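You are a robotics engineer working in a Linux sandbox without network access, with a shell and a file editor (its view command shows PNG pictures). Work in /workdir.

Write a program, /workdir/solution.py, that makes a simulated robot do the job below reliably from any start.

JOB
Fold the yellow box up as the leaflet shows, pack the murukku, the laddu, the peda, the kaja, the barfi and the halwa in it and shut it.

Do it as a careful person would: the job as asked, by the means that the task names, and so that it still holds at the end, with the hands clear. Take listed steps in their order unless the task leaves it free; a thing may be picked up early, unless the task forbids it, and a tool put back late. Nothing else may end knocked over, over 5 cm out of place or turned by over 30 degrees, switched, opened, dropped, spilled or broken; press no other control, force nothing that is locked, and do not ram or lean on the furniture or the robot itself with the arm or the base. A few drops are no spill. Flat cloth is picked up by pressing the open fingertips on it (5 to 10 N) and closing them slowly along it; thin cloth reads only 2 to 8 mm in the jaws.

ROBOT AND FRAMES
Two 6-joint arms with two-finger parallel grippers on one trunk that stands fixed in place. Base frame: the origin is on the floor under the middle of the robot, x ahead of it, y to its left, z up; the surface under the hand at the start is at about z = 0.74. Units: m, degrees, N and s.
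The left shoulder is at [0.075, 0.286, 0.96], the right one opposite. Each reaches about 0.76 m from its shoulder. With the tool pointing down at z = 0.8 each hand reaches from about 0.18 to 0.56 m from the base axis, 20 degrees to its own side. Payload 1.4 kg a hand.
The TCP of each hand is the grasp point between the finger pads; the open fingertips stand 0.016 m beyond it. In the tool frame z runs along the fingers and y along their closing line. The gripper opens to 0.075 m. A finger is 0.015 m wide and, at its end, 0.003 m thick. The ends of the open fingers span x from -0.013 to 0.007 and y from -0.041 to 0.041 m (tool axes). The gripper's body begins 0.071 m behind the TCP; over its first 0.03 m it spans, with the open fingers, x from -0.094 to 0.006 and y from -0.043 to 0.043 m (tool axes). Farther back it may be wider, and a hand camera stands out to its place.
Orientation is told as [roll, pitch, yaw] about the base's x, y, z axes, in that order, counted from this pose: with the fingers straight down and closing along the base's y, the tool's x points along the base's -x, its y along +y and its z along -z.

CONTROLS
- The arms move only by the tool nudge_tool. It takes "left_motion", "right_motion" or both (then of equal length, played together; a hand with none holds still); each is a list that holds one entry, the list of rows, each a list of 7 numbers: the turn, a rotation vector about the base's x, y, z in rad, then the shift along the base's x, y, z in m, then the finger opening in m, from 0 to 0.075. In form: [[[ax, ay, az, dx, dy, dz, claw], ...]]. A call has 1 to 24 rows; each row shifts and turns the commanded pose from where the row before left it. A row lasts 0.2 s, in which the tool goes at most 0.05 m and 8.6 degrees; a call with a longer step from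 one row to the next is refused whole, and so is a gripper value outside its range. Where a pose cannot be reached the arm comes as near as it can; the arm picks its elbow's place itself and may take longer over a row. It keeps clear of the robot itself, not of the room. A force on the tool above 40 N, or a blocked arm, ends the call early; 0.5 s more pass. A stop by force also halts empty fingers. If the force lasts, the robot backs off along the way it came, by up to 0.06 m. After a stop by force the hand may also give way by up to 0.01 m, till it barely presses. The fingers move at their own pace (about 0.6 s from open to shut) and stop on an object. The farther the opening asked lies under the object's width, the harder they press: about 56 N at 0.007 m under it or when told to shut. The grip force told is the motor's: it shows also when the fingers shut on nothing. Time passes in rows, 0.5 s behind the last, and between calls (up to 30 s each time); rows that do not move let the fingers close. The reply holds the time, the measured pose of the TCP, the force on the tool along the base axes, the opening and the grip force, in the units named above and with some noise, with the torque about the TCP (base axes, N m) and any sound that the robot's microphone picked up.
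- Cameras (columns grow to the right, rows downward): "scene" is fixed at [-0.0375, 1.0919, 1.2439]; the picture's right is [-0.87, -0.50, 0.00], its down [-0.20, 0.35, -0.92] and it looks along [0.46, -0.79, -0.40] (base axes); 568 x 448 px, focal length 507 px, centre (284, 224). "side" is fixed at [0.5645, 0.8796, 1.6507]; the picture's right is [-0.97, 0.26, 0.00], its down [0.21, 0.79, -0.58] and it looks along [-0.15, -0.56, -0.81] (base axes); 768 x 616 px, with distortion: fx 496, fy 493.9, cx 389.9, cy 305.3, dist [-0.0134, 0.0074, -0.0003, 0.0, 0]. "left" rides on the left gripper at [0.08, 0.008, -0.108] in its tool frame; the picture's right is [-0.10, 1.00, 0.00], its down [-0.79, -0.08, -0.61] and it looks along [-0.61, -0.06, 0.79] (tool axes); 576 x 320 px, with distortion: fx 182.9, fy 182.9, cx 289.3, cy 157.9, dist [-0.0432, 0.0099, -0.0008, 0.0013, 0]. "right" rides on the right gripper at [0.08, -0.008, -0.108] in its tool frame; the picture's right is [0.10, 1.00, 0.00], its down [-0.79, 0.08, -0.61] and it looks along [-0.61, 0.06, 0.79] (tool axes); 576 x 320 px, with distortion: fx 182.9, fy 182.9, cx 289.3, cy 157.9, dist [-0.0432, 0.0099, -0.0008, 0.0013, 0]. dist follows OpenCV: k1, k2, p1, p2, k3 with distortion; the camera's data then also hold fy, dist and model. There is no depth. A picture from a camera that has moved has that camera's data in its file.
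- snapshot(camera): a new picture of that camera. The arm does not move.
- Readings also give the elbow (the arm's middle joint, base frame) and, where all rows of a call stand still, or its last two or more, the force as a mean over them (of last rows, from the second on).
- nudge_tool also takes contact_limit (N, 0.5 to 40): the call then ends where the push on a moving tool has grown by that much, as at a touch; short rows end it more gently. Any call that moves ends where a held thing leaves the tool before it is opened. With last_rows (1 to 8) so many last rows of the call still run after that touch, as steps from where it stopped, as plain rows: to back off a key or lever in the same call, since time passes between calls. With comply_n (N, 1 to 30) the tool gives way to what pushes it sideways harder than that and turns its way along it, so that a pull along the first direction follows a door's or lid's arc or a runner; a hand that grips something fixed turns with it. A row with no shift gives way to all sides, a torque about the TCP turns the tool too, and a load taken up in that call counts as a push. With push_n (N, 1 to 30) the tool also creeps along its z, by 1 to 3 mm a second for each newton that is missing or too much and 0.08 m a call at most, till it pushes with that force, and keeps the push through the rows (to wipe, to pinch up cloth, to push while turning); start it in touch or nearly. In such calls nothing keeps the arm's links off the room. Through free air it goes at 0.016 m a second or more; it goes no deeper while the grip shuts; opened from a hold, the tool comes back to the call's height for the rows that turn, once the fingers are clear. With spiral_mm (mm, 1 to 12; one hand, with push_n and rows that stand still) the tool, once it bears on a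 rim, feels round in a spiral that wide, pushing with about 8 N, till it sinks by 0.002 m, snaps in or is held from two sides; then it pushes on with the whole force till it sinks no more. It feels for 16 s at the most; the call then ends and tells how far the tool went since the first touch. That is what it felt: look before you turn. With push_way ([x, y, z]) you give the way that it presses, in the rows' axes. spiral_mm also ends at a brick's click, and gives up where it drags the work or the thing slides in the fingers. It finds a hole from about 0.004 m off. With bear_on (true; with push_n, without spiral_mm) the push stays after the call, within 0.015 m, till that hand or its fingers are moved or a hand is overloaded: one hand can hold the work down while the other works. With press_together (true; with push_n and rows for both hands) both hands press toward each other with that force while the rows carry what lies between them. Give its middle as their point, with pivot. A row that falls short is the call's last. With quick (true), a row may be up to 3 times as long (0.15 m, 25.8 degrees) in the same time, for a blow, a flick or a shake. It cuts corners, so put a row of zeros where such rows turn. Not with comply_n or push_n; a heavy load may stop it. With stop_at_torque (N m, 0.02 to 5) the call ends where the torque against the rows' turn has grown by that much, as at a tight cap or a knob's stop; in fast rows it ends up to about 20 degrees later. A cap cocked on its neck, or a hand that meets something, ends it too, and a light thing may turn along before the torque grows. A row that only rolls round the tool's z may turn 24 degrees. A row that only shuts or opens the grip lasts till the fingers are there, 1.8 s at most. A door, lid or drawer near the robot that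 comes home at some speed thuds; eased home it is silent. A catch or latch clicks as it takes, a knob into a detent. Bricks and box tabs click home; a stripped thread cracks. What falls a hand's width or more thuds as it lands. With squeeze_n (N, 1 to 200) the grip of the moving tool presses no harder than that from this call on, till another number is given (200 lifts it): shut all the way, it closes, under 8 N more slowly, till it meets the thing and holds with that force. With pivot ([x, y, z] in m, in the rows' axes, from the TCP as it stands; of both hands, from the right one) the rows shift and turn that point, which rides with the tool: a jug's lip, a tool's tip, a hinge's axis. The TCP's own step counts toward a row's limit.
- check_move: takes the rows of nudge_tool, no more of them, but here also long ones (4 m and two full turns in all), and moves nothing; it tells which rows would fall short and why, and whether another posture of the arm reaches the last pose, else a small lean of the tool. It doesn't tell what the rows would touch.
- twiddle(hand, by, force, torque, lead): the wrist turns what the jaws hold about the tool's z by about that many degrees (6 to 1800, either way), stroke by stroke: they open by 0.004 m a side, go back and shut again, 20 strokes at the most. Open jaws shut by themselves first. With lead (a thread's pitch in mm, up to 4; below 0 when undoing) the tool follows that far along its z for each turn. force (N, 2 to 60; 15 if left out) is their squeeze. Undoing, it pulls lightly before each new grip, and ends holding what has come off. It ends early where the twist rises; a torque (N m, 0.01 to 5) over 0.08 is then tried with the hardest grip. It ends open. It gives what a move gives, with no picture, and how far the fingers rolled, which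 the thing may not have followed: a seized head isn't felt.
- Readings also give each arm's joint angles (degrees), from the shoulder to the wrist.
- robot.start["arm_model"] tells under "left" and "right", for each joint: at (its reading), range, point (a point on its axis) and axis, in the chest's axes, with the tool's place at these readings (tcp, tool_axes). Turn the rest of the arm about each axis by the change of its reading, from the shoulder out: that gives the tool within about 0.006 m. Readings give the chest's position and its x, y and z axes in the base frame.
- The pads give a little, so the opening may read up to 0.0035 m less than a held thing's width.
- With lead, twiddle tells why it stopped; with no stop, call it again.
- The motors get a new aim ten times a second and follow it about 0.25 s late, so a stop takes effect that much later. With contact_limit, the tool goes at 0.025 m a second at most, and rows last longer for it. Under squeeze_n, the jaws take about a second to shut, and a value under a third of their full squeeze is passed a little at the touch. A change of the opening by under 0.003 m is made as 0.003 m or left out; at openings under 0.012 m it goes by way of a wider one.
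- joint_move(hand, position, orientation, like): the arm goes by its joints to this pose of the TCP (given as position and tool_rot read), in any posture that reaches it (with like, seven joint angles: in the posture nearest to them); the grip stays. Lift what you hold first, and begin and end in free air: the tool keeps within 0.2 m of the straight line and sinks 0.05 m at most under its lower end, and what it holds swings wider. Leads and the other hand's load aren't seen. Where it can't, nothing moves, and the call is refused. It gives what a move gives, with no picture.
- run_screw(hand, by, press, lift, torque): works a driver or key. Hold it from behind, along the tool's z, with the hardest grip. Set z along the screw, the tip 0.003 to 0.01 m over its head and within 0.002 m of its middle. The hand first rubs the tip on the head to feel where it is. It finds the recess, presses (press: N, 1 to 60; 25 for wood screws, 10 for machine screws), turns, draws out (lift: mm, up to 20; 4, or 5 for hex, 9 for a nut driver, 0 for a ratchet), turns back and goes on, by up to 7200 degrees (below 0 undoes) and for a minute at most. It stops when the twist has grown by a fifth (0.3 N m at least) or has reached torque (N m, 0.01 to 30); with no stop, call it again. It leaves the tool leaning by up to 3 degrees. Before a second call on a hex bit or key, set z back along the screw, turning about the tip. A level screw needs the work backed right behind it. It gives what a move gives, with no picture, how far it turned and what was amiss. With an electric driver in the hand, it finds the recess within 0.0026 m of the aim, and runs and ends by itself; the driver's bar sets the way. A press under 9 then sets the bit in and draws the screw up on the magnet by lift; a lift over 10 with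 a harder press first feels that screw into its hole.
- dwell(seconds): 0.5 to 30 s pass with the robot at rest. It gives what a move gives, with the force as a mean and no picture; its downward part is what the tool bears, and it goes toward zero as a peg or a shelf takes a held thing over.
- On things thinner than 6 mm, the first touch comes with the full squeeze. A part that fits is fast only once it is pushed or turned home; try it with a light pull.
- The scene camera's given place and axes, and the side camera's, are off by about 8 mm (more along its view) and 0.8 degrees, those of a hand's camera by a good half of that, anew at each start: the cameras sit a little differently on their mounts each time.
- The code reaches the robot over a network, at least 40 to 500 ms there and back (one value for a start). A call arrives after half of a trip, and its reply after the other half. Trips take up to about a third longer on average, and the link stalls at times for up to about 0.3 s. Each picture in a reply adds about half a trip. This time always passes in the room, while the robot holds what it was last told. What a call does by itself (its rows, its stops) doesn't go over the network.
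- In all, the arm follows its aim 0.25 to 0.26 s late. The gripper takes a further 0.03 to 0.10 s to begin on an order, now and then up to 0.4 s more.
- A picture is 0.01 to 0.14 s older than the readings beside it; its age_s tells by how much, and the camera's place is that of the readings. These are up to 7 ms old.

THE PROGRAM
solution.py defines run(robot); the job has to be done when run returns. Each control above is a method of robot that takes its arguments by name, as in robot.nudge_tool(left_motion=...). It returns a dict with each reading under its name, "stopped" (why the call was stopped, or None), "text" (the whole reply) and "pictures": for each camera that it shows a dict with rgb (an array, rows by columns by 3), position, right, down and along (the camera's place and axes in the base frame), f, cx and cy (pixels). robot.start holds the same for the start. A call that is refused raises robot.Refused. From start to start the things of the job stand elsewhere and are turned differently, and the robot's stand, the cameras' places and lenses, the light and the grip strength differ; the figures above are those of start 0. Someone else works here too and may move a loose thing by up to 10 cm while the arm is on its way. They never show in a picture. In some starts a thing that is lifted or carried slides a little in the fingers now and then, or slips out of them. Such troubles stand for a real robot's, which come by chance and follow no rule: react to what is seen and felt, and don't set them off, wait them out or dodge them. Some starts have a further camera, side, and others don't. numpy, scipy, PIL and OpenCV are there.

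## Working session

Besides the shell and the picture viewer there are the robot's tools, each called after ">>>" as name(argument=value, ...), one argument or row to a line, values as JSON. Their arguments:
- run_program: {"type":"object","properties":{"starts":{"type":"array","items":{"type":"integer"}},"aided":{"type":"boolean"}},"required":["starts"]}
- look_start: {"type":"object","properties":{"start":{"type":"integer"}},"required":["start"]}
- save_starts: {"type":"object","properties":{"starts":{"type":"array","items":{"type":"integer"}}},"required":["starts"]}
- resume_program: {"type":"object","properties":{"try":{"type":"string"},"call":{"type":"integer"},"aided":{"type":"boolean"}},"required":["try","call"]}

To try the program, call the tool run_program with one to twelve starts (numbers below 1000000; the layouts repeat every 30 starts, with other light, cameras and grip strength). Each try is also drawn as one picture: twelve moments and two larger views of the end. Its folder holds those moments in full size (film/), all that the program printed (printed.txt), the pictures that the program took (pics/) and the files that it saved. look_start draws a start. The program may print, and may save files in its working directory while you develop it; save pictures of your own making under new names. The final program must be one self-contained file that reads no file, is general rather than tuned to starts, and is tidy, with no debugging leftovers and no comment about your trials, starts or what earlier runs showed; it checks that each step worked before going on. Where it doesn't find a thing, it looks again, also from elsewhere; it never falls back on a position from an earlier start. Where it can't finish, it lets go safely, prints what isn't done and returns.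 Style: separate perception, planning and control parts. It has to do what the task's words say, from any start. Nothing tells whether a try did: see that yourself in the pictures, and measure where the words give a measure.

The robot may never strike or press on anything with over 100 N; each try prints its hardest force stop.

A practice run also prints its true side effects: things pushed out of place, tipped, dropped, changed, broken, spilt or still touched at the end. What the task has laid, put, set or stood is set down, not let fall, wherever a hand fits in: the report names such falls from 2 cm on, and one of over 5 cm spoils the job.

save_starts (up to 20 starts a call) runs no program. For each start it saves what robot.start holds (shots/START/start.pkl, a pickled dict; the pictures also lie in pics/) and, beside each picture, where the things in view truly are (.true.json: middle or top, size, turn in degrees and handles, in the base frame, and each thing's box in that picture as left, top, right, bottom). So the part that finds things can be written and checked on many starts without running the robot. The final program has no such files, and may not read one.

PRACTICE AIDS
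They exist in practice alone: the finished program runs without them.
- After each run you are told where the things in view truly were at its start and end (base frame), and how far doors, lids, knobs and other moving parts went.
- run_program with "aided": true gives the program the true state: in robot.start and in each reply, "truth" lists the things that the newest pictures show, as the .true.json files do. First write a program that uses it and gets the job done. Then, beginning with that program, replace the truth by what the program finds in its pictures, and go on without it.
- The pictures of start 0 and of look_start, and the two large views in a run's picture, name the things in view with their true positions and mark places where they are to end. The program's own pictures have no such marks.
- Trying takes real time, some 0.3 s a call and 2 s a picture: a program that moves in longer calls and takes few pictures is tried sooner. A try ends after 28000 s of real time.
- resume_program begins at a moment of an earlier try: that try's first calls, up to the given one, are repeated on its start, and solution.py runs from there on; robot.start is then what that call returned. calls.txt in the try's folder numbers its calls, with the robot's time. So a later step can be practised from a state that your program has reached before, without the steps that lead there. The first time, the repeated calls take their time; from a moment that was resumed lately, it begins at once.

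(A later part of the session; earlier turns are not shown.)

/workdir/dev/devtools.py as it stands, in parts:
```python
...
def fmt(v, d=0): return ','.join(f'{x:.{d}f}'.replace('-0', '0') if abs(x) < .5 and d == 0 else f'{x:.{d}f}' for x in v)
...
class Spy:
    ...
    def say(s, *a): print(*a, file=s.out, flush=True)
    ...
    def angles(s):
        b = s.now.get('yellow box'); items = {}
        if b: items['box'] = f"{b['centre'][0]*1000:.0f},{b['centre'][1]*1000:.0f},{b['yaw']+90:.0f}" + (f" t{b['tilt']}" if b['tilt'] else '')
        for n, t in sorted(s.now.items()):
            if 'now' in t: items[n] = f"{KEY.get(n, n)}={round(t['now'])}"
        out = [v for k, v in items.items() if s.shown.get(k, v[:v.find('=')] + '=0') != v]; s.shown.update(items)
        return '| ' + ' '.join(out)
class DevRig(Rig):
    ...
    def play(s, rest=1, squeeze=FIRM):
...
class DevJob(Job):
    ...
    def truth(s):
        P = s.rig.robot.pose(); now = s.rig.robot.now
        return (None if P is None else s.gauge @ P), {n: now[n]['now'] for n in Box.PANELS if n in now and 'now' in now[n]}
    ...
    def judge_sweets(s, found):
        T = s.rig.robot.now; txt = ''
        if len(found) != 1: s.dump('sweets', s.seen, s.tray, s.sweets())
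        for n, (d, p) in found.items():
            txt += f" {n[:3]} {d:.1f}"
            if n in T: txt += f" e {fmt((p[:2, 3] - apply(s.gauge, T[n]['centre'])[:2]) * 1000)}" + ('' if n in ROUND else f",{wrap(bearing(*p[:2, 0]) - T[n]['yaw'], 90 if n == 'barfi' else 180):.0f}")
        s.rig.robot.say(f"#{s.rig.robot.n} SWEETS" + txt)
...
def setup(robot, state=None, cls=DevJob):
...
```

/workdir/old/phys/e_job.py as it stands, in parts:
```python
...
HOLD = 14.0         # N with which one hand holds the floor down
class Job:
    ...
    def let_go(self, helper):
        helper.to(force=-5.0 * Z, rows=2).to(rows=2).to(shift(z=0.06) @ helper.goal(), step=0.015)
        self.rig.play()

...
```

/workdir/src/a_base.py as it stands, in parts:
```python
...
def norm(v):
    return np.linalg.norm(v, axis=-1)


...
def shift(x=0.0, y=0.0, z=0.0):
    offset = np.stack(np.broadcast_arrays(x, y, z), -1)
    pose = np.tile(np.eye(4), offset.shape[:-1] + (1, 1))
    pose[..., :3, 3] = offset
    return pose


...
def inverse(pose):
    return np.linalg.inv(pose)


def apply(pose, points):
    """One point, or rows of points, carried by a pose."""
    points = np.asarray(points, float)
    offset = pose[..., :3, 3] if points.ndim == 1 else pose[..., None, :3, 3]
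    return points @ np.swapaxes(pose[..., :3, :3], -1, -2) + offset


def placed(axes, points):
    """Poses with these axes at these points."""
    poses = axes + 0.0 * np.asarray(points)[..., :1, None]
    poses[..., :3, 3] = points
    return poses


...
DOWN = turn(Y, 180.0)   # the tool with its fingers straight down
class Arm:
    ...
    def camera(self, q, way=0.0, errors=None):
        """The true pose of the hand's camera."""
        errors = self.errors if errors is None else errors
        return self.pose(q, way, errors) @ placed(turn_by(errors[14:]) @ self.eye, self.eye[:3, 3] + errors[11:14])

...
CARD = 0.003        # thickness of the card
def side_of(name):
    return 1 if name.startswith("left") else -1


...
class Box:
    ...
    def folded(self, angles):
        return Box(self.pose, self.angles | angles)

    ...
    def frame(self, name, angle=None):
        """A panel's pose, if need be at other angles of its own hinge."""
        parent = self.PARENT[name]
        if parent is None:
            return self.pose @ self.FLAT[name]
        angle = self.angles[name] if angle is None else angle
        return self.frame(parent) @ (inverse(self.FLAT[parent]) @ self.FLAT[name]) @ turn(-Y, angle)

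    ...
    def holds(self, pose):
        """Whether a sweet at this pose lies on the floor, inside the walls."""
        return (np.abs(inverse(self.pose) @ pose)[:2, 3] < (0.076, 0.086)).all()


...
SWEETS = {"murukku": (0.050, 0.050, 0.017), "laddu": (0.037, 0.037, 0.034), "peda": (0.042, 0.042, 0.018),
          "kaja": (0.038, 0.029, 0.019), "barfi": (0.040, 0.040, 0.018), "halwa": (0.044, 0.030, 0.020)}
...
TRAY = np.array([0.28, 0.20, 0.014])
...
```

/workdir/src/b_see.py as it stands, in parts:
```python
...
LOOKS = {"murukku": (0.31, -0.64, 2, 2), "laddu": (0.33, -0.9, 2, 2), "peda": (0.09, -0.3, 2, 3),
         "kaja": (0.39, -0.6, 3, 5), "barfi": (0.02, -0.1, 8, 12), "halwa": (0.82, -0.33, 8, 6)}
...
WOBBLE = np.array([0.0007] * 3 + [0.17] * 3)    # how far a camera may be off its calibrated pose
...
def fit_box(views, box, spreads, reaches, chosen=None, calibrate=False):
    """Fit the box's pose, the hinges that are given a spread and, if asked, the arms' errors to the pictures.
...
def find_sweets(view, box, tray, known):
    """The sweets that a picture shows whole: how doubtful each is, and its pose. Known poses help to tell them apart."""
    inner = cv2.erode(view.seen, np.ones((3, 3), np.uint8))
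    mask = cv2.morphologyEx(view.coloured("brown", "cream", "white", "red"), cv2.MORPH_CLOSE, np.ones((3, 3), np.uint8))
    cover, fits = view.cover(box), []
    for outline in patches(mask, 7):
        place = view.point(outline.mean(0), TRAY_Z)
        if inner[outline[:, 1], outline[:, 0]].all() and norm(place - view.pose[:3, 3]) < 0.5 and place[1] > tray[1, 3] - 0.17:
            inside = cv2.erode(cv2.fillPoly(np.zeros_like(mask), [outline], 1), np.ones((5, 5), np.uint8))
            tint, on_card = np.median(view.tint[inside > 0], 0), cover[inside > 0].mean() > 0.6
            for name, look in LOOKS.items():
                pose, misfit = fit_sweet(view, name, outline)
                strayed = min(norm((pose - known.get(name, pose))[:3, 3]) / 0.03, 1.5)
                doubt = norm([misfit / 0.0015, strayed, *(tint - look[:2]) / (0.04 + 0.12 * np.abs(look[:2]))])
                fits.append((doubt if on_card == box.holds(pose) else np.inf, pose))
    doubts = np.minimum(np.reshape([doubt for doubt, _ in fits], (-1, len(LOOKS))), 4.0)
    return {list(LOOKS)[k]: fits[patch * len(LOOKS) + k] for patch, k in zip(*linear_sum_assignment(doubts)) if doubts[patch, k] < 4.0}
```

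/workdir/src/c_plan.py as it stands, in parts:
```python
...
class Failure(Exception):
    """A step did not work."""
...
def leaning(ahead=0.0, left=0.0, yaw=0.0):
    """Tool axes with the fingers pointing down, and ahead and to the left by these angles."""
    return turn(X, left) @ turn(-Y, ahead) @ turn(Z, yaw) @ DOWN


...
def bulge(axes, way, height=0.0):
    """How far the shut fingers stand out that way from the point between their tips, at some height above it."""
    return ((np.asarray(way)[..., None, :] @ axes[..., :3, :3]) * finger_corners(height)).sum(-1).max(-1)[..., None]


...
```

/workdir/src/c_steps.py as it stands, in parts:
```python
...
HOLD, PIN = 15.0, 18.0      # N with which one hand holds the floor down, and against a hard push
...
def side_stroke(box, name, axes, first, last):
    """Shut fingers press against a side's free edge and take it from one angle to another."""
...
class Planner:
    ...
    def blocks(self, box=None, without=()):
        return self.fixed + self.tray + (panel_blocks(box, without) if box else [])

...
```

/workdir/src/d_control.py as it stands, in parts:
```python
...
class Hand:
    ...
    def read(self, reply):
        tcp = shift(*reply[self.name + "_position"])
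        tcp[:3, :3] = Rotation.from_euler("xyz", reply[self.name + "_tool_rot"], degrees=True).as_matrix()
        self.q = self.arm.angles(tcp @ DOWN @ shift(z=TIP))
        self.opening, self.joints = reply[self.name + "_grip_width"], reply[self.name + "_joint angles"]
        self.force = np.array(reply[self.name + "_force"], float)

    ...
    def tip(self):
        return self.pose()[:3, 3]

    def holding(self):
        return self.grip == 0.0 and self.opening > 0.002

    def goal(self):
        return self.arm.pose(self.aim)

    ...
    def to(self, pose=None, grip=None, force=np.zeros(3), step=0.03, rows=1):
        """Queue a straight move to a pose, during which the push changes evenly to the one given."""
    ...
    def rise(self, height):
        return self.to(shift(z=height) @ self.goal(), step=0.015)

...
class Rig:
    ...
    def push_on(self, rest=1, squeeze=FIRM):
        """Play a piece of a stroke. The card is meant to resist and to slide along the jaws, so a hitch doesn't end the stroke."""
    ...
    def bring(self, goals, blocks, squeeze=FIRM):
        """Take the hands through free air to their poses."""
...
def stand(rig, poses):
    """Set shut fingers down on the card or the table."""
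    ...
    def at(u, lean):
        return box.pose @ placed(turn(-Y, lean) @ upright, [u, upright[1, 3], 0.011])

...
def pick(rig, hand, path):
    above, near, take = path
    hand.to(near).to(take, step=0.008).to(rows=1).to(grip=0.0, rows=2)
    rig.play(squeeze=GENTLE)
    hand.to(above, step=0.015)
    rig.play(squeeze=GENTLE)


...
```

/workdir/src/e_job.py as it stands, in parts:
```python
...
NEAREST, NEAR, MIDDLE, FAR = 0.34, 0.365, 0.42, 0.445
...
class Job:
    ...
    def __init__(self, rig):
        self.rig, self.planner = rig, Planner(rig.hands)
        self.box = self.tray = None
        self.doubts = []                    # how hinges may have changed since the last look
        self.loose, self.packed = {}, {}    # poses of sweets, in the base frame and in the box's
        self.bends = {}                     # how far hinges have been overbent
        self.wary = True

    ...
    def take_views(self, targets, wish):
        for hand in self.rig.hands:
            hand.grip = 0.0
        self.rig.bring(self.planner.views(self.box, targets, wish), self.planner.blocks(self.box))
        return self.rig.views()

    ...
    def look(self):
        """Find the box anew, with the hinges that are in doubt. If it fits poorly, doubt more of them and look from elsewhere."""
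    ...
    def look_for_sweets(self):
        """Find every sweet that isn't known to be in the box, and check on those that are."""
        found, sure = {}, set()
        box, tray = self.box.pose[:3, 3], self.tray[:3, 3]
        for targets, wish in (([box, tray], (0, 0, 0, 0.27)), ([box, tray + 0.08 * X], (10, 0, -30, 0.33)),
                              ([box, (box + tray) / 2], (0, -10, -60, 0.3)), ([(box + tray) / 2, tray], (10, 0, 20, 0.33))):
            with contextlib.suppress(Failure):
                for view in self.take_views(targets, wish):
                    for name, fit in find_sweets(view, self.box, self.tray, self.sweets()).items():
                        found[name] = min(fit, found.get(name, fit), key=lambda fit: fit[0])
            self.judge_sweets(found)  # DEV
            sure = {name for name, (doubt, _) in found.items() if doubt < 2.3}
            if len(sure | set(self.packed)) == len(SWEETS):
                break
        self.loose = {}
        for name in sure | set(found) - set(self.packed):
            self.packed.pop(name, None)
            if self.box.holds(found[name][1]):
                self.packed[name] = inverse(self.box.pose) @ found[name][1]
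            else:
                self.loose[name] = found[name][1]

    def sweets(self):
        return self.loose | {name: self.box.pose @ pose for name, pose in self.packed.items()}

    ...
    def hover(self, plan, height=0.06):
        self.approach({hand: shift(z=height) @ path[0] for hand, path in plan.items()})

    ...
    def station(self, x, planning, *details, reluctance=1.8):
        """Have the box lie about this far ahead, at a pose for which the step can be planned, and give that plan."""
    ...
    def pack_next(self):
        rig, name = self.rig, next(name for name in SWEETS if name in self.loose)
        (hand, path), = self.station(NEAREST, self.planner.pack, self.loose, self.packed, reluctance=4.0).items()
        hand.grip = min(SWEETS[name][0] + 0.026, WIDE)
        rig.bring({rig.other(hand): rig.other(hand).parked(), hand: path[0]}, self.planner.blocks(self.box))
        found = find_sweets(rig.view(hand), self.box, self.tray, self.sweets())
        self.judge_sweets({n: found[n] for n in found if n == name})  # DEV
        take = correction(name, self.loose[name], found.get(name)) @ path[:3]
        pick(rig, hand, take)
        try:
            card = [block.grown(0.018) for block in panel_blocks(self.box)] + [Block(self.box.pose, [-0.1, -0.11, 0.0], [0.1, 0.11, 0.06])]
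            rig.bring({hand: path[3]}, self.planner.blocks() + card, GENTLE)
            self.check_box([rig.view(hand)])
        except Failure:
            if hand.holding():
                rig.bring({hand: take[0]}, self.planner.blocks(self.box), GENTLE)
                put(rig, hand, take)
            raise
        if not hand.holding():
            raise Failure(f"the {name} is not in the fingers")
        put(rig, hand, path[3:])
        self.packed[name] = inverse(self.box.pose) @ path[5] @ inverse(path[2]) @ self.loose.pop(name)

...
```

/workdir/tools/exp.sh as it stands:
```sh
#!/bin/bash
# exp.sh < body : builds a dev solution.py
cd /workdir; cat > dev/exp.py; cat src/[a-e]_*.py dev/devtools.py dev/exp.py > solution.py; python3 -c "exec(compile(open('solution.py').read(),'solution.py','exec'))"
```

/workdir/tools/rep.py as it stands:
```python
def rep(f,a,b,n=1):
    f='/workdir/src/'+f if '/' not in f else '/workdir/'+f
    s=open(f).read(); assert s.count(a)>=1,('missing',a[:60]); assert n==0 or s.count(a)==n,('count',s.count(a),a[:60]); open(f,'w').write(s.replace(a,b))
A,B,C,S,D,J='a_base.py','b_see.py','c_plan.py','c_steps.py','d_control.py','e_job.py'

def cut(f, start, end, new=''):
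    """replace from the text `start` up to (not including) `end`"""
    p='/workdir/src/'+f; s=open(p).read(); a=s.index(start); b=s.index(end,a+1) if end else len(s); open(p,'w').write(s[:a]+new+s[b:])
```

```bash
cd /workdir
python3 - <<'E'
exec(open('/workdir/tools/rep.py').read())
rep(B,'''    return {list(LOOKS)[k]: fits[patch * len(LOOKS) + k] for patch, k in zip(*linear_sum_assignment(doubts)) if doubts[patch, k] < 4.0}
''','''    return {list(LOOKS)[k]: fits[patch * len(LOOKS) + k] for patch, k in zip(*linear_sum_assignment(doubts)) if doubts[patch, k] < 4.0}


def gather_sweets(views, box, tray, known, lifted):
    """The least doubtful find of each sweet. Only sweets lie on the tray, whereas in the box bits of card can pass for one."""
    finds, found = [], {}
    for view in views:
        for name, (doubt, pose) in find_sweets(view, box, tray, known).items():
            on_tray = (np.abs(inverse(tray) @ pose)[:2, 3] < TRAY[:2] / 2).all()
            if name in lifted or not box.holds(pose):
                finds.append((doubt - 1.7 * on_tray + box.holds(pose), name, pose))
    for doubt, name, pose in sorted(finds, key=lambda find: find[0]):
        if all(norm((pose - other)[:3, 3]) > 0.025 for _, other in found.values()):
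            found.setdefault(name, (doubt, pose))
    return found
''')
cut(J,'''        found, sure = {}, set()
        box, tray =''','''        self.loose = {}
''','''        box, tray, views = self.box.pose[:3, 3], self.tray[:3, 3], []
        for targets, wish in (([box, tray - 0.05 * X], (0, 0, 0, 0.27)), ([box, tray + 0.06 * X], (10, 0, -20, 0.3)),
                              ([box, (box + tray) / 2], (0, -10, -60, 0.3)), ([(box + tray) / 2, tray], (10, 0, 20, 0.33))):
            with contextlib.suppress(Failure):
                views += self.take_views(targets, wish)
            found = gather_sweets(views, self.box, self.tray, self.sweets(), self.lifted)
            self.judge_sweets(found)  # DEV
            sure = {name for name, (doubt, _) in found.items() if doubt < 2.3}
            if len(sure | set(self.packed)) == len(SWEETS) and len(views) > 2:
                break
''')
rep(J,'''        self.bends = {}  ''','''        self.lifted = set()                 # the sweets that have been in a hand
        self.bends = {}  ''')
rep(J,'''        pick(rig, hand, take)
''','''        pick(rig, hand, take)
        if not hand.holding():
            raise Failure(f"the fingers have missed the {name}")
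        self.lifted.add(name)
''')
E
sed -n '/def look_for_sweets/,/def sweets/p' src/e_job.py
cat > /tmp/rock_exp.py <<'E'
def probe(job, rig, hand, tag):
    v = rig.view(hand); T = job.truth(); keep = WOBBLE.copy(); WOBBLE[:] = [0.01] * 3 + [4.0] * 3
    box = job.box.folded({n: T.angles[n] for n in ('left side', 'right side')})
    b, due, shown = fit_box([v], box, {}, (20, 14, 10, 6, 4, 3, 3)); WOBBLE[:] = keep
    cam = inverse(b.pose) @ v.pose @ inverse(hand.arm.camera(v.q, v.way)) @ hand.arm.pose(v.q, v.way)
    mod = inverse(job.frame) @ hand.pose(); goal = inverse(job.frame) @ hand.goal()
    def ang(p): return fmt(Rotation.from_matrix((p @ inverse(DOWN))[:3, :3]).as_euler('XYZ', degrees=True) * [1, -1, 1], 1) + ' @' + fmt(p[:3, 3] * 1000, 1)
    rig.robot.say(f'PROBE {tag} goal {ang(goal)} | model {ang(mod)} | cam {ang(cam)} {shown.sum():.0f}/{due.sum():.0f} | side {T.angles[hand.name + " side"]:.1f}')
def trial(job, rig, name):
    plan = job.station(NEAR, job.planner.raise_side, name); job.hover(plan); box = job.box
    (worker, path), (helper, (hold,)) = plan.items()
    stand(rig, {worker: path[0], helper: hold}); probe(job, rig, worker, 'stand')
    level = shift(z=np.clip(worker.tip()[2] - path[0, 2, 3], -0.003, 0.003))
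    box, path = box.at(level @ box.pose), level @ path
    out = box.frame(name, 0.0)[:3, 0]
    poses, ways, forces, _ = side_stroke(box, name, path[3], 0.0, 32.0)
    seat, down = path[1], -5.0 * Z
    worker.to(shift(*(0.006 * out)) @ seat, force=down, step=0.008, rows=3).to(seat, force=down, rows=3)
    helper.to(hold, force=-PIN * Z, rows=len(worker.rows)).to(force=forces[0] * [-0.65, -0.65, 0.0] - PIN * Z, rows=6)
    worker.to(force=forces[0] + down, rows=6); rig.play(); probe(job, rig, worker, 'push ')
    worker.to(force=forces[0] + down / 2, rows=2).to(path[2], force=worker.push, rows=8); rig.push_on(); probe(job, rig, worker, 'rock1')
    worker.to(path[3], force=worker.push, rows=8).to(force=worker.push, rows=3); rig.push_on(); probe(job, rig, worker, 'rock2')
    worker.to(poses[9], 0.0, forces[9] + 6.5 * ways[9], rows=3); rig.push_on(); probe(job, rig, worker, 'lift ')
    worker.to(placed(poses[0], [*(poses[0, :2, 3] + 0.016 * out[:2]), max(worker.goal()[2, 3], worker.tip()[2])]), rows=5)
    helper.to(force=-HOLD * Z, rows=4); rig.play(); worker.rise(0.04); let_go(rig, helper); job.look()
def run(robot):
    job, rig = setup(robot, STATE); job.trust = True
    for k in range(2): trial(job, rig, NAME)
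E
(echo "STATE, NAME = '076_start48/state104.pkl', 'left side'"; cat /tmp/rock_exp.py) | tools/exp.sh; sed -n '/def truth/,/def judge(/p' dev/devtools.py | cut -c1-200
```

```text
    def look_for_sweets(self):
        """Find every sweet that isn't known to be in the box, and check on those that are."""
        box, tray, views = self.box.pose[:3, 3], self.tray[:3, 3], []
        for targets, wish in (([box, tray - 0.05 * X], (0, 0, 0, 0.27)), ([box, tray + 0.06 * X], (10, 0, -20, 0.3)),
                              ([box, (box + tray) / 2], (0, -10, -60, 0.3)), ([(box + tray) / 2, tray], (10, 0, 20, 0.33))):
            with contextlib.suppress(Failure):
                views += self.take_views(targets, wish)
            found = gather_sweets(views, self.box, self.tray, self.sweets(), self.lifted)
            self.judge_sweets(found)  # DEV
            sure = {name for name, (doubt, _) in found.items() if doubt < 2.3}
            if len(sure | set(self.packed)) == len(SWEETS) and len(views) > 2:
                break
        self.loose = {}
        for name in sure | set(found) - set(self.packed):
            self.packed.pop(name, None)
            if self.box.holds(found[name][1]):
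                self.packed[name] = inverse(self.box.pose) @ found[name][1]
            else:
                self.loose[name] = found[name][1]

    def sweets(self):
    def truth(s):
        P = s.rig.robot.pose(); now = s.rig.robot.now
        return (None if P is None else s.gauge @ P), {n: now[n]['now'] for n in Box.PANELS if n in now and 'now' in now[n]}
    def take_views(s, targets, wish):
        s.seen = Job.take_views(s, targets, wish); return s.seen
    def survey(s):
        Job.survey(s); spy = s.rig.robot; s.frame = s.box.pose
        if 'yellow box' in spy.T:
            spy.now = dict(spy.T); s.gauge = s.box.pose @ inverse(spy.pose()); t = spy.T.get('pink tray')
            spy.say('LOOK box', fmt(xyw(s.box.pose)), 'gauge', fmt(xyw(s.box.pose) - xyw(spy.pose()), 1), 'tray', fmt(xyw(s.tray)), t and fmt((s.tray[:2, 3] - apply(s.gauge, t['centre'])[:2]) * 1000))
        s.save()
    def judge(s, views, found):
```

>>> resume_program(
  try="076_start48",
  call=104,
  aided=true,
)

```text
start 48: the program crashed; ended at 190 s after 6 calls; force stops 0; side effects: snack box is still touched; picture: runs/077_start48/film.png
truly, at the start (base frame, m): yellow box middle [0.414, 0.252, 0.741], turned -95.0 degrees; murukku middle [0.414, 0.005, 0.753], turned -107.0 degrees; yellow box inside top [0.416, 0.252, 0.743], turned -95.0 degrees; laddu middle [0.41, -0.085, 0.761], turned -100.0 degrees; peda middle [0.5, 0.001, 0.753], turned -93.0 degrees; kaja middle [0.496, -0.089, 0.753], turned -86.0 degrees; barfi middle [0.585, -0.002, 0.753], turned -79.0 degrees; halwa middle [0.582, -0.092, 0.754], turned -72.0 degrees; yellow box front wall middle [0.302, 0.262, 0.741], turned to -0.0 degrees (shut 90.0, open 0.0); yellow box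 wall top middle [0.273, 0.265, 0.741], turned to -0.0 degrees (shut 90.0, open 0.0); yellow box right front ear middle [0.291, 0.141, 0.741], turned to -0.0 degrees (shut 90.0, open 0.0); yellow box inner wall middle [0.245, 0.268, 0.741], turned to -0.0 degrees (shut 90.0, open 0.0); yellow box right side middle [0.403, 0.13, 0.741], turned to 0.0 degrees (shut 90.0, open 0.0); dishcloth middle [0.406, -0.346, 0.759], its own corners [[0.365, -0.324, 0.741], [0.361, -0.403, 0.747], [0.503, -0.394, 0.742], [0.55, -0.271, 0.741]], 27% lying open; yellow box left front ear middle [0.313, 0.384, 0.741], turned to -0.0 degrees (shut 90.0, open 0.0); yellow box left side middle [0.425, 0.373, 0.741], turned to 0.0 degrees (shut 90.0, open 0.0)
truly, at the end (base frame, m): yellow box middle [0.372, 0.244, 0.741], turned -91.0 degrees; murukku middle [0.414, 0.005, 0.753], turned -107.0 degrees; yellow box inside top [0.374, 0.244, 0.743], turned -91.0 degrees; laddu middle [0.41, -0.085, 0.761], turned -100.0 degrees; peda middle [0.5, 0.001, 0.753], turned -93.0 degrees; kaja middle [0.496, -0.089, 0.753], turned -86.0 degrees; barfi middle [0.585, -0.002, 0.753], turned -79.0 degrees; halwa middle [0.582, -0.092, 0.754], turned -72.0 degrees; yellow box left side middle [0.374, 0.366, 0.742], turned to 0.0 degrees (shut 90.0, open 0.0); yellow box front wall middle [0.26, 0.246, 0.742], turned to 0.0 degrees (shut 90.0, open 0.0); yellow box right side middle [0.371, 0.15, 0.767], turned to 95.6 degrees (shut 90.0, open 0.0); yellow box right front ear middle [0.266, 0.132, 0.769], turned to -42.8 degrees (shut 90.0, open 0.0); yellow box wall top middle [0.231, 0.246, 0.742], turned to -0.0 degrees (shut 90.0, open 0.0); yellow box left front ear middle [0.262, 0.368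, 0.742], turned to 0.0 degrees (shut 90.0, open 0.0); yellow box inner wall middle [0.203, 0.246, 0.742], turned to -0.0 degrees (shut 90.0, open 0.0); yellow box left back ear middle [0.486, 0.364, 0.742], turned to 0.1 degrees (shut 90.0, open 0.0)
truly, parts that move: yellow box front wall turns from 90 (shut) to 0 (open) degrees: -0 at the start, -0 to -0 on the way, 0 at the end; yellow box wall top turns from 90 (shut) to 0 (open) degrees: -0 at the start, -0 to -0 on the way, -0 at the end; yellow box right front ear turns from 90 (shut) to 0 (open) degrees: -0 at the start, -76.6 to -0 on the way, -42.8 at the end; yellow box inner wall turns from 90 (shut) to 0 (open) degrees: -0 at the start, -0 to -0 on the way, -0 at the end; yellow box right side turns from 90 (shut) to 0 (open) degrees: 0 at the start, 0 to 160.3 on the way, 95.6 at the end; yellow box left front ear turns from 90 (shut) to 0 (open) degrees: -0 at the start, -0 to -0 on the way, 0 at the end; yellow box left side turns from 90 (shut) to 0 (open) degrees: 0 at the start, 0 to 0 on the way, 0 at the end; yellow box back wall turns from 90 (shut) to 0 (open) degrees: -0 at the start, -0 to -0 on the way, 0 at the end
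Traceback (most recent call last):
  File "solution.py", line 2381, in run
    for k in range(2): trial(job, rig, NAME)
                       ~~~~~^^^^^^^^^^^^^^^^
  File "solution.py", line 2365, in trial
    stand(rig, {worker: path[0], helper: hold}); probe(job, rig, worker, 'stand')
                                                 ~~~~~^^^^^^^^^^^^^^^^^^^^^^^^^^^
  File "solution.py", line 2356, in probe
    box = job.box.folded({n: T.angles[n] for n in ('left side', 'right side')})
                             ^^^^^^^^
AttributeError: 'tuple' object has no attribute 'angles'
```

```bash
cd /workdir; sed -i 's/T = job.truth(); keep/T = {n: rig.robot.T[n]["now"] for n in ("left side", "right side")}; keep/; s/T.angles\[/T[/g' /tmp/rock_exp.py; (echo "STATE, NAME = '076_start48/state104.pkl', 'left side'"; cat /tmp/rock_exp.py) | tools/exp.sh; sed -n '/^class Spy/,/^class DevRig/p' dev/devtools.py | cut -c1-200
```

```text
class Spy:
    """wraps the robot: remembers truth, logs"""
    def __init__(s, robot):
        s.r = robot; s.start = robot.start; s.Refused = robot.Refused; s.T = {}; s.now = {}; s.n = 0; s.note(robot.start); s.out = open('log.txt', 'w'); s.last = robot.start; s.shown = {}; s.t0 = time
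    def note(s, r, keep=False):
        if 'truth' in r: s.now = (s.now if keep else {}) | {t['name'].replace('yellow box ', '').replace('lid wing', 'wing').replace('lid flap', 'tuck flap'): t for t in r['truth']}; s.T.update(s.now)
    def say(s, *a): print(*a, file=s.out, flush=True)
    def __getattr__(s, name):
        def call(**kw):
            r = getattr(s.r, name)(**kw); s.n += 1; s.note(r, name == 'snapshot')
            if 't' in r: s.last = r
            return r
        return call
    def pose(s):
        b = s.now.get('yellow box')
        if b: return shift(*b['centre'][:2], TABLE_Z) @ turn(Z, b['yaw'] + 90.0)
        f, k = s.now.get('left side'), s.now.get('right side')
        if f and k: f, k = np.array(f['pivot']), np.array(k['pivot']); return shift(*(f + k)[:2] / 2, TABLE_Z) @ turn(Z, bearing(*(f - k)[:2]) - 90)
    def angles(s):
        b = s.now.get('yellow box'); items = {}
        if b: items['box'] = f"{b['centre'][0]*1000:.0f},{b['centre'][1]*1000:.0f},{b['yaw']+90:.0f}" + (f" t{b['tilt']}" if b['tilt'] else '')
        for n, t in sorted(s.now.items()):
            if 'now' in t: items[n] = f"{KEY.get(n, n)}={round(t['now'])}"
        out = [v for k, v in items.items() if s.shown.get(k, v[:v.find('=')] + '=0') != v]; s.shown.update(items)
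        return '| ' + ' '.join(out)
class DevRig(Rig):
```

>>> resume_program(
  try="076_start48",
  call=104,
  aided=true,
)

```text
start 48: the program ran to its end; ended at 246 s after 40 calls; force stops 0; side effects: none; picture: runs/078_start48/film.png
truly, at the start (base frame, m): yellow box middle [0.414, 0.252, 0.741], turned -95.0 degrees; murukku middle [0.414, 0.005, 0.753], turned -107.0 degrees; yellow box inside top [0.416, 0.252, 0.743], turned -95.0 degrees; laddu middle [0.41, -0.085, 0.761], turned -100.0 degrees; peda middle [0.5, 0.001, 0.753], turned -93.0 degrees; kaja middle [0.496, -0.089, 0.753], turned -86.0 degrees; barfi middle [0.585, -0.002, 0.753], turned -79.0 degrees; halwa middle [0.582, -0.092, 0.754], turned -72.0 degrees; yellow box front wall middle [0.302, 0.262, 0.741], turned to -0.0 degrees (shut 90.0, open 0.0); yellow box wall top middle [0.273, 0.265, 0.741], turned to -0.0 degrees (shut 90.0, open 0.0); yellow box right front ear middle [0.291, 0.141, 0.741], turned to -0.0 degrees (shut 90.0, open 0.0); yellow box inner wall middle [0.245, 0.268, 0.741], turned to -0.0 degrees (shut 90.0, open 0.0); yellow box right side middle [0.403, 0.13, 0.741], turned to 0.0 degrees (shut 90.0, open 0.0); dishcloth middle [0.406, -0.346, 0.759], its own corners [[0.365, -0.324, 0.741], [0.361, -0.403, 0.747], [0.503, -0.394, 0.742], [0.55, -0.271, 0.741]], 27% lying open; yellow box left front ear middle [0.313, 0.384, 0.741], turned to -0.0 degrees (shut 90.0, open 0.0); yellow box left side middle [0.425, 0.373, 0.741], turned to 0.0 degrees (shut 90.0, open 0.0)
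truly, at the end (base frame, m): yellow box middle [0.373, 0.244, 0.742], turned -91.0 degrees; murukku middle [0.414, 0.005, 0.753], turned -107.0 degrees; yellow box inside top [0.374, 0.244, 0.743], turned -91.0 degrees; laddu middle [0.41, -0.085, 0.761], turned -100.0 degrees; peda middle [0.5, 0.001, 0.753], turned -93.0 degrees; kaja middle [0.496, -0.089, 0.753], turned -86.0 degrees; barfi middle [0.585, -0.002, 0.753], turned -79.0 degrees; halwa middle [0.582, -0.092, 0.754], turned -72.0 degrees; yellow box right side middle [0.371, 0.15, 0.767], turned to 95.5 degrees (shut 90.0, open 0.0); yellow box right front ear middle [0.266, 0.132, 0.769], turned to -42.8 degrees (shut 90.0, open 0.0); yellow box left side middle [0.375, 0.366, 0.742], turned to 0.5 degrees (shut 90.0, open 0.0); yellow box front wall middle [0.26, 0.246, 0.742], turned to 0.0 degrees (shut 90.0, open 0.0); yellow box wall top middle [0.232, 0.246, 0.742], turned to -0.0 degrees (shut 90.0, open 0.0); yellow box left front ear middle [0.262, 0.368, 0.742], turned to 0.1 degrees (shut 90.0, open 0.0); yellow box right back ear middle [0.475, 0.128, 0.769], turned to -42.8 degrees (shut 90.0, open 0.0); yellow box inner wall middle [0.203, 0.247, 0.742], turned to -0.0 degrees (shut 90.0, open 0.0)
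truly, parts that move: yellow box front wall turns from 90 (shut) to 0 (open) degrees: -0 at the start, -0 to -0 on the way, 0 at the end; yellow box wall top turns from 90 (shut) to 0 (open) degrees: -0 at the start, -0 to -0 on the way, -0 at the end; yellow box right front ear turns from 90 (shut) to 0 (open) degrees: -0 at the start, -42.8 to -0 on the way, -42.8 at the end; yellow box inner wall turns from 90 (shut) to 0 (open) degrees: -0 at the start, -0 to -0 on the way, -0 at the end; yellow box right side turns from 90 (shut) to 0 (open) degrees: 0 at the start, 0 to 95.6 on the way, 95.5 at the end; yellow box left front ear turns from 90 (shut) to 0 (open) degrees: -0 at the start, -0 to 0.1 on the way, 0.1 at the end; yellow box left side turns from 90 (shut) to 0 (open) degrees: 0 at the start, 0 to 7 on the way, 0.5 at the end; yellow box right back ear turns from 90 (shut) to 0 (open) degrees: -42.8 at the start, -42.8 to -42.8 on the way, -42.8 at the end
```

```bash
cd /workdir; grep -h "PROBE\|PLAN\|STOP" $(ls -d runs/*_start48 | tail -1)/log.txt
```

```text
PLAN raise the left side l0:0.88 r429:0.85 gap 24
PLAN touch l 0.5 tilt 1
PLAN touch r 2.0 tilt 29
PROBE stand goal -1.0,-0.0,-8.0 @-15.0,159.0,-0.4 | model -1.2,-0.0,-7.8 @-15.3,157.9,0.1 | cam -0.9,0.1,-8.0 @-13.3,159.6,-0.2 46/55 | side 0.0
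PROBE push  goal -1.0,-0.0,-8.0 @-15.0,152.0,0.1 | model -1.2,0.1,-7.6 @-14.1,149.3,0.3 | cam -1.6,0.3,-7.8 @-12.2,150.1,0.2 49/60 | side -0.0
PROBE rock1 goal -1.0,17.0,-8.0 @-15.0,152.0,1.8 | model -2.7,18.7,-9.1 @-7.1,146.2,2.2 | cam -3.7,19.0,-9.5 @-1.7,147.4,-0.4 47/56 | side -0.0
PROBE rock2 goal -4.0,17.0,6.0 @-15.0,152.0,2.1 | model -4.5,18.5,6.2 @-8.3,148.1,2.1 | cam -5.3,18.5,6.0 @-7.7,149.0,-0.0 63/74 | side 0.2
PROBE lift  goal -4.0,17.0,6.0 @-15.0,151.6,7.2 | model -4.7,18.4,6.3 @-8.8,148.4,7.6 | cam -5.5,18.3,5.9 @-6.7,148.4,6.1 69/78 | side 7.0
PLAN raise the left side l0:0.88 r429:0.85 gap 24
PLAN touch l 0.6 tilt 1
PLAN touch r 2.1 tilt 29
PROBE stand goal -1.0,-0.0,-8.0 @-15.0,159.0,0.1 | model -1.2,-0.1,-8.0 @-15.9,156.8,0.2 | cam -0.7,0.2,-8.4 @-13.4,157.4,0.8 48/58 | side 0.3
PROBE push  goal -1.0,-0.0,-8.0 @-15.0,152.0,0.2 | model -0.8,-0.1,-7.7 @-14.9,150.0,0.1 | cam -1.4,-0.3,-7.9 @-12.8,150.4,0.2 43/57 | side 0.2
PROBE rock1 goal -1.0,17.0,-8.0 @-15.0,152.0,1.9 | model -1.4,17.0,-8.1 @-14.8,148.4,1.3 | cam -2.0,17.8,-8.5 @-10.6,148.9,-0.5 47/59 | side 3.3
PROBE rock2 goal -4.0,17.0,6.0 @-15.0,152.0,2.2 | model -4.1,17.5,6.3 @-13.9,148.8,1.8 | cam -5.0,17.4,5.9 @-11.0,148.9,-0.0 61/73 | side 0.2
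PROBE lift  goal -4.0,17.0,6.0 @-15.0,151.6,7.3 | model -4.2,17.1,6.5 @-14.4,148.9,7.5 | cam -5.2,17.1,6.1 @-11.6,148.3,5.8 67/76 | side 7.0
```

```bash
cd /workdir; cat > /tmp/rock_exp.py <<'E'
def trial(job, rig, name, d0=5.0, d1=2.5, d2=2.5, yaws=(8, -6), lefts=(1, 4), roll=17.0, n2=8, up=0.0):
    plan = job.station(NEAR, job.planner.raise_side, name); box = job.box
    (worker, path), (helper, (hold,)) = plan.items()
    side = side_of(name); along = (inverse(box.pose) @ path[1])[0, 3]
    axes = box.pose @ leaning(np.array([0.0, roll, roll]), -side * np.array([lefts[0], lefts[0], lefts[1]], float), -side * np.array([yaws[0], yaws[0], yaws[1]], float))
    path[1:4] = placed(axes, apply(box.frame(name, 0.0), [0.0555, -side * along, -CARD / 2]) + bulge(axes, -Z) * Z); path[0] = shift(*(0.007 * side * box.pose[:3, 1])) @ path[1]
    rig.bring({h: shift(z=0.04) @ p[0] for h, p in plan.items()}, job.planner.blocks(box))
    stand(rig, {worker: path[0], helper: hold}); txt = []
    def probe():
        I = inverse(job.frame); txt.append(f"{rig.robot.T[name]['now']:.1f} e{fmt((I @ worker.pose() - I @ worker.goal())[:3, 3] * 1000)} F{fmt(I[:3, :3] @ worker.force)}")
    level = shift(z=np.clip(worker.tip()[2] - path[0, 2, 3], -0.003, 0.003))
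    box, path = box.at(level @ box.pose), level @ path
    out = box.frame(name, 0.0)[:3, 0]
    poses, ways, forces, _ = side_stroke(box, name, path[3], 0.0, 32.0)
    seat, down = path[1], -d0 * Z
    worker.to(shift(*(0.006 * out)) @ seat, force=down, step=0.008, rows=3).to(seat, force=down, rows=3)
    helper.to(hold, force=-PIN * Z, rows=len(worker.rows)).to(force=forces[0] * [-0.65, -0.65, 0.0] - PIN * Z, rows=6)
    worker.to(force=forces[0] + down, rows=6)
    worker.to(force=forces[0] - d1 * Z, rows=2).to(path[2], force=worker.push, rows=8); rig.push_on(); probe()
    worker.to(shift(z=up) @ path[2], force=forces[0] - d2 * Z, rows=3); rig.push_on(); probe()
    worker.to(shift(z=up) @ path[3], force=worker.push, rows=n2).to(force=worker.push, rows=2); rig.push_on(); probe()
    worker.to(placed(poses[0], [*(poses[0, :2, 3] + 0.016 * out[:2]), max(worker.goal()[2, 3], worker.tip()[2])]), rows=5)
    helper.to(force=-HOLD * Z, rows=4); rig.push_on(); worker.rise(0.04); let_go(rig, helper)
    P = rig.robot.pose()
    if P is not None: job.box = job.box.at(job.gauge @ P)
    return ' | '.join(txt)
def run(robot):
    job, rig = setup(robot, STATE); job.trust = True
    for kw in VARS:
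        for k in range(N): rig.robot.say('PROBE', kw, trial(job, rig, NAME, **kw))
E
(echo "STATE, NAME, N = '076_start48/state104.pkl', 'left side', 2
VARS = [{}, dict(d2=0), dict(d2=-2), dict(d2=-2, up=0.002), dict(d1=0.5, d2=-1), dict(lefts=(4, 4)), dict(lefts=(5, 8), yaws=(12, -6)), dict(yaws=(8, -12)), dict(n2=16)]"; cat /tmp/rock_exp.py) | tools/exp.sh
```

```text
(no output)
```

>>> resume_program(
  try="076_start48",
  call=104,
  aided=true,
)

```text
start 48: the program ran to its end; ended at 616 s after 154 calls; force stops 0; side effects: none; picture: runs/079_start48/film.png
truly, at the start (base frame, m): yellow box middle [0.414, 0.252, 0.741], turned -95.0 degrees; murukku middle [0.414, 0.005, 0.753], turned -107.0 degrees; yellow box inside top [0.416, 0.252, 0.743], turned -95.0 degrees; laddu middle [0.41, -0.085, 0.761], turned -100.0 degrees; peda middle [0.5, 0.001, 0.753], turned -93.0 degrees; kaja middle [0.496, -0.089, 0.753], turned -86.0 degrees; barfi middle [0.585, -0.002, 0.753], turned -79.0 degrees; halwa middle [0.582, -0.092, 0.754], turned -72.0 degrees; yellow box front wall middle [0.302, 0.262, 0.741], turned to -0.0 degrees (shut 90.0, open 0.0); yellow box wall top middle [0.273, 0.265, 0.741], turned to -0.0 degrees (shut 90.0, open 0.0); yellow box right front ear middle [0.291, 0.141, 0.741], turned to -0.0 degrees (shut 90.0, open 0.0); yellow box inner wall middle [0.245, 0.268, 0.741], turned to -0.0 degrees (shut 90.0, open 0.0); yellow box right side middle [0.403, 0.13, 0.741], turned to 0.0 degrees (shut 90.0, open 0.0); dishcloth middle [0.406, -0.346, 0.759], its own corners [[0.365, -0.324, 0.741], [0.361, -0.403, 0.747], [0.503, -0.394, 0.742], [0.55, -0.271, 0.741]], 27% lying open; yellow box left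 front ear middle [0.313, 0.384, 0.741], turned to -0.0 degrees (shut 90.0, open 0.0); yellow box left side middle [0.425, 0.373, 0.741], turned to 0.0 degrees (shut 90.0, open 0.0)
truly, at the end (base frame, m): yellow box middle [0.364, 0.264, 0.742], turned -89.0 degrees; murukku middle [0.414, 0.005, 0.753], turned -107.0 degrees; yellow box inside top [0.366, 0.264, 0.743], turned -89.0 degrees; laddu middle [0.41, -0.085, 0.761], turned -100.0 degrees; peda middle [0.5, 0.001, 0.753], turned -93.0 degrees; kaja middle [0.496, -0.089, 0.753], turned -86.0 degrees; barfi middle [0.585, -0.002, 0.753], turned -79.0 degrees; halwa middle [0.582, -0.092, 0.754], turned -72.0 degrees; yellow box left side middle [0.363, 0.387, 0.742], turned to 0.8 degrees (shut 90.0, open 0.0); yellow box right side middle [0.366, 0.164, 0.767], turned to 81.7 degrees (shut 90.0, open 0.0); yellow box left front ear middle [0.25, 0.385, 0.742], turned to 0.8 degrees (shut 90.0, open 0.0); yellow box front wall middle [0.252, 0.263, 0.742], turned to 0.0 degrees (shut 90.0, open 0.0); yellow box right front ear middle [0.258, 0.147, 0.764], turned to -34.0 degrees (shut 90.0, open 0.0); yellow box left back ear middle [0.474, 0.388, 0.742], turned to 0.7 degrees (shut 90.0, open 0.0); yellow box wall top middle [0.223, 0.263, 0.742], turned to -0.0 degrees (shut 90.0, open 0.0); yellow box back wall middle [0.476, 0.266, 0.742], turned to 0.0 degrees (shut 90.0, open 0.0)
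truly, parts that move: yellow box front wall turns from 90 (shut) to 0 (open) degrees: -0 at the start, -0 to -0 on the way, 0 at the end; yellow box wall top turns from 90 (shut) to 0 (open) degrees: -0 at the start, -0 to -0 on the way, -0 at the end; yellow box right front ear turns from 90 (shut) to 0 (open) degrees: -0 at the start, -42.8 to -0 on the way, -34 at the end; yellow box inner wall turns from 90 (shut) to 0 (open) degrees: -0 at the start, -0 to -0 on the way, -0 at the end; yellow box right side turns from 90 (shut) to 0 (open) degrees: 0 at the start, 0 to 95.6 on the way, 81.7 at the end; yellow box left front ear turns from 90 (shut) to 0 (open) degrees: -0 at the start, -0 to 0.9 on the way, 0.8 at the end; yellow box left side turns from 90 (shut) to 0 (open) degrees: 0 at the start, 0 to 5.1 on the way, 0.8 at the end; yellow box right back ear turns from 90 (shut) to 0 (open) degrees: -42.8 at the start, -42.8 to -29 on the way, -30.7 at the end
```

```bash
cd /workdir; grep -h "PROBE\|STOP" $(ls -d runs/*_start48 | tail -1)/log.txt | cut -c1-200
```

```text
PROBE {} 1.6 e-1,-4,-1 F0,10,3 | 1.5 e-1,-5,-1 F2,9,2 | 0.2 e2,-4,-1 F-2,11,3
PROBE {} 3.1 e1,-5,0 F2,10,3 | 3.1 e1,-5,0 F1,10,3 | 0.2 e3,-4,0 F0,11,2
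PROBE {'d2': 0} 3.0 e0,-4,-1 F1,10,4 | 3.0 e1,-5,-1 F0,10,0 | 0.0 e-22,-72,4 F-2,0,1
PROBE {'d2': 0} 1.5 e1,-4,-1 F1,11,5 | 0.0 e7,-17,3 F-1,1,0 | 0.0 e-22,-73,3 F0,-1,0
PROBE {'d2': -2} 3.1 e2,-4,-1 F0,10,5 | 3.1 e3,-4,0 F0,10,-1 | -0.0 e9,-4,2 F-1,10,0
PROBE {'d2': -2} -0.0 e7,-6,0 F1,10,4 | 0.0 e-1,-57,4 F2,0,-0 | 0.0 e-23,-75,4 F-2,-1,1
PROBE {'d2': -2, 'up': 0.002} 3.3 e3,-3,-1 F0,11,4 | 0.0 e-5,-58,3 F1,1,0 | 0.0 e-21,-77,3 F-2,-1,1
PROBE {'d2': -2, 'up': 0.002} 2.8 e3,-3,-1 F0,11,3 | 0.0 e4,-42,2 F1,1,-1 | 0.0 e-14,-70,5 F-1,-1,1
PROBE {'d1': 0.5, 'd2': -1} 3.1 e2,-4,-1 F1,10,2 | 3.1 e3,-4,0 F0,11,0 | 0.2 e5,-4,1 F-1,10,1
PROBE {'d1': 0.5, 'd2': -1} 3.1 e3,-3,-1 F0,11,3 | 2.0 e5,-4,0 F1,10,0 | 0.0 e-20,-72,4 F0,-2,0
PROBE {'lefts': (4, 4)} -0.0 e-3,-52,3 F1,2,6 | 0.0 e-7,-58,3 F1,2,1 | 0.0 e-13,-67,3 F0,0,4
PROBE {'lefts': (4, 4)} -0.0 e11,-4,0 F2,10,3 | -0.0 e11,-4,0 F1,10,4 | 0.1 e11,-3,0 F0,12,1
PROBE {'lefts': (5, 8), 'yaws': (12, -6)} 0.0 e1,-45,3 F2,2,1 | 0.0 e-12,-62,3 F0,0,1 | 0.0 e-28,-76,2 F-1,0,1
PROBE {'lefts': (5, 8), 'yaws': (12, -6)} -0.0 e0,-48,3 F0,2,5 | 0.0 e-8,-58,3 F0,2,2 | 0.0 e-29,-77,2 F-1,-1,2
PROBE {'yaws': (8, -12)} 2.9 e1,-4,-1 F1,11,4 | 2.9 e1,-4,-1 F0,11,4 | 0.2 e3,-3,0 F-1,10,5
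PROBE {'yaws': (8, -12)} 3.6 e1,-3,-1 F0,10,6 | 3.6 e1,-3,-1 F0,11,5 | 4.1 e3,-2,-1 F-1,10,5
PROBE {'n2': 16} 4.8 e2,-3,-1 F1,10,5 | 4.8 e2,-3,-1 F0,11,5 | 5.1 e4,-2,-1 F-1,12,5
PROBE {'n2': 16} 4.4 e1,-2,-1 F1,12,4 | 4.4 e1,-2,-1 F-1,11,4 | 4.7 e3,-2,0 F-2,11,5
```

```bash
cd /workdir; sed -i 's/n2=8, up=0.0):/n2=8, up=0.0, P=13.0):/; s/^    seat, down = path\[1\], -d0 \* Z/    seat, down = path[1], -d0 * Z; forces = forces * P \/ 13/; s/\[:3, 3\] \* 1000)} F/[:3, 3] * 1000, 1)} F/' /tmp/rock_exp.py; (echo "STATE, NAME, N = '076_start48/state104.pkl', 'left side', 1
VARS = [dict(P=7), dict(P=13), dict(P=5), dict(P=13), dict(P=9), dict(P=13), dict(P=7), dict(P=11), dict(P=4), dict(P=7, d0=3, d1=2, d2=2), dict(P=15)]"; cat /tmp/rock_exp.py) | tools/exp.sh
```

```text
(no output)
```

>>> resume_program(
  try="076_start48",
  call=104,
  aided=true,
)

```text
start 48: the program ran to its end; ended at 404 s after 78 calls; force stops 0; side effects: none; picture: runs/080_start48/film.png
truly, at the start (base frame, m): yellow box middle [0.414, 0.252, 0.741], turned -95.0 degrees; murukku middle [0.414, 0.005, 0.753], turned -107.0 degrees; yellow box inside top [0.416, 0.252, 0.743], turned -95.0 degrees; laddu middle [0.41, -0.085, 0.761], turned -100.0 degrees; peda middle [0.5, 0.001, 0.753], turned -93.0 degrees; kaja middle [0.496, -0.089, 0.753], turned -86.0 degrees; barfi middle [0.585, -0.002, 0.753], turned -79.0 degrees; halwa middle [0.582, -0.092, 0.754], turned -72.0 degrees; yellow box front wall middle [0.302, 0.262, 0.741], turned to -0.0 degrees (shut 90.0, open 0.0); yellow box wall top middle [0.273, 0.265, 0.741], turned to -0.0 degrees (shut 90.0, open 0.0); yellow box right front ear middle [0.291, 0.141, 0.741], turned to -0.0 degrees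 (shut 90.0, open 0.0); yellow box inner wall middle [0.245, 0.268, 0.741], turned to -0.0 degrees (shut 90.0, open 0.0); yellow box right side middle [0.403, 0.13, 0.741], turned to 0.0 degrees (shut 90.0, open 0.0); dishcloth middle [0.406, -0.346, 0.759], its own corners [[0.365, -0.324, 0.741], [0.361, -0.403, 0.747], [0.503, -0.394, 0.742], [0.55, -0.271, 0.741]], 27% lying open; yellow box left front ear middle [0.313, 0.384, 0.741], turned to -0.0 degrees (shut 90.0, open 0.0); yellow box left side middle [0.425, 0.373, 0.741], turned to 0.0 degrees (shut 90.0, open 0.0)
truly, at the end (base frame, m): yellow box middle [0.372, 0.255, 0.742], turned -92.0 degrees; murukku middle [0.414, 0.005, 0.753], turned -107.0 degrees; yellow box inside top [0.374, 0.255, 0.743], turned -92.0 degrees; laddu middle [0.41, -0.085, 0.761], turned -100.0 degrees; peda middle [0.5, 0.001, 0.753], turned -93.0 degrees; kaja middle [0.496, -0.089, 0.753], turned -86.0 degrees; barfi middle [0.585, -0.002, 0.753], turned -79.0 degrees; halwa middle [0.582, -0.092, 0.754], turned -72.0 degrees; yellow box left side middle [0.376, 0.377, 0.742], turned to 1.2 degrees (shut 90.0, open 0.0); yellow box right side middle [0.369, 0.161, 0.767], turned to 95.3 degrees (shut 90.0, open 0.0); yellow box front wall middle [0.26, 0.259, 0.742], turned to 0.0 degrees (shut 90.0, open 0.0); yellow box right front ear middle [0.264, 0.145, 0.769], turned to -42.7 degrees (shut 90.0, open 0.0); yellow box left front ear middle [0.264, 0.381, 0.742], turned to 0.2 degrees (shut 90.0, open 0.0); yellow box wall top middle [0.231, 0.26, 0.742], turned to -0.0 degrees (shut 90.0, open 0.0); yellow box left back ear middle [0.488, 0.374, 0.742], turned to 0.2 degrees (shut 90.0, open 0.0); yellow box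 inner wall middle [0.203, 0.261, 0.742], turned to -0.0 degrees (shut 90.0, open 0.0)
truly, parts that move: yellow box front wall turns from 90 (shut) to 0 (open) degrees: -0 at the start, -0 to -0 on the way, 0 at the end; yellow box wall top turns from 90 (shut) to 0 (open) degrees: -0 at the start, -0 to -0 on the way, -0 at the end; yellow box right front ear turns from 90 (shut) to 0 (open) degrees: -0 at the start, -42.8 to -0 on the way, -42.7 at the end; yellow box inner wall turns from 90 (shut) to 0 (open) degrees: -0 at the start, -0 to -0 on the way, -0 at the end; yellow box right side turns from 90 (shut) to 0 (open) degrees: 0 at the start, 0 to 95.6 on the way, 95.3 at the end; yellow box left front ear turns from 90 (shut) to 0 (open) degrees: -0 at the start, -0 to 0.2 on the way, 0.2 at the end; yellow box left side turns from 90 (shut) to 0 (open) degrees: 0 at the start, 0 to 3.9 on the way, 1.2 at the end; yellow box right back ear turns from 90 (shut) to 0 (open) degrees: -42.8 at the start, -42.8 to -42.8 on the way, -42.8 at the end
```

```bash
cd /workdir; grep -h "PROBE\|STOP" $(ls -d runs/*_start48 | tail -1)/log.txt | cut -c1-200
```

```text
PROBE {'P': 7} 1.3 e-1.5,-4.5,-0.9 F1,5,3 | 1.3 e-1.3,-4.6,-0.8 F2,5,0 | 0.2 e-0.6,-4.0,-0.6 F-1,5,3
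PROBE {'P': 13} -0.0 e5.8,-19.6,2.6 F-1,1,16 | 0.0 e-6.5,-58.3,2.9 F0,1,1 | 0.0 e-16.3,-67.9,2.8 F0,0,3
PROBE {'P': 5} -0.0 e-1.8,-4.9,-0.8 F1,4,4 | -0.0 e-1.8,-5.0,-0.8 F1,5,4 | 0.2 e0.3,-4.1,-0.3 F-1,3,1
PROBE {'P': 13} 1.7 e1.0,-4.2,-1.1 F1,11,5 | 1.6 e1.0,-4.4,-1.1 F1,10,4 | 0.2 e3.6,-3.9,-0.4 F-1,10,3
PROBE {'P': 9} 1.4 e1.8,-4.1,-0.7 F1,7,4 | 1.4 e1.9,-4.1,-0.7 F1,7,4 | 0.2 e5.4,-4.2,-0.2 F-1,6,3
PROBE {'P': 13} 3.2 e1.0,-4.2,-1.0 F1,10,4 | 3.2 e1.1,-4.2,-0.9 F0,10,6 | 0.2 e3.5,-3.2,-0.4 F-1,10,3
PROBE {'P': 7} 1.5 e1.2,-4.4,-0.6 F1,5,4 | 1.5 e1.4,-4.4,-0.7 F1,5,4 | 0.5 e2.4,-4.2,-0.4 F-1,5,5
PROBE {'P': 11} 3.1 e0.5,-4.0,-1.1 F0,8,7 | 3.1 e0.5,-4.0,-1.1 F0,9,7 | 0.1 e1.8,-4.1,-0.4 F-1,9,6
PROBE {'P': 4} 0.2 e1.5,-2.5,-0.5 F1,3,4 | 0.2 e1.4,-2.6,-0.5 F0,3,4 | 0.2 e3.6,-4.1,-0.4 F-1,3,5
PROBE {'P': 7, 'd0': 3, 'd1': 2, 'd2': 2} 1.5 e1.1,-3.8,-0.4 F1,7,5 | 1.5 e1.2,-3.9,-0.5 F1,6,4 | 0.6 e2.9,-4.1,-0.5 F-2,6,5
PROBE {'P': 15} 3.6 e2.3,-4.0,-0.9 F0,12,6 | 3.6 e2.4,-4.1,-0.9 F0,12,6 | 3.9 e4.7,-3.3,-0.2 F-1,12,4
```

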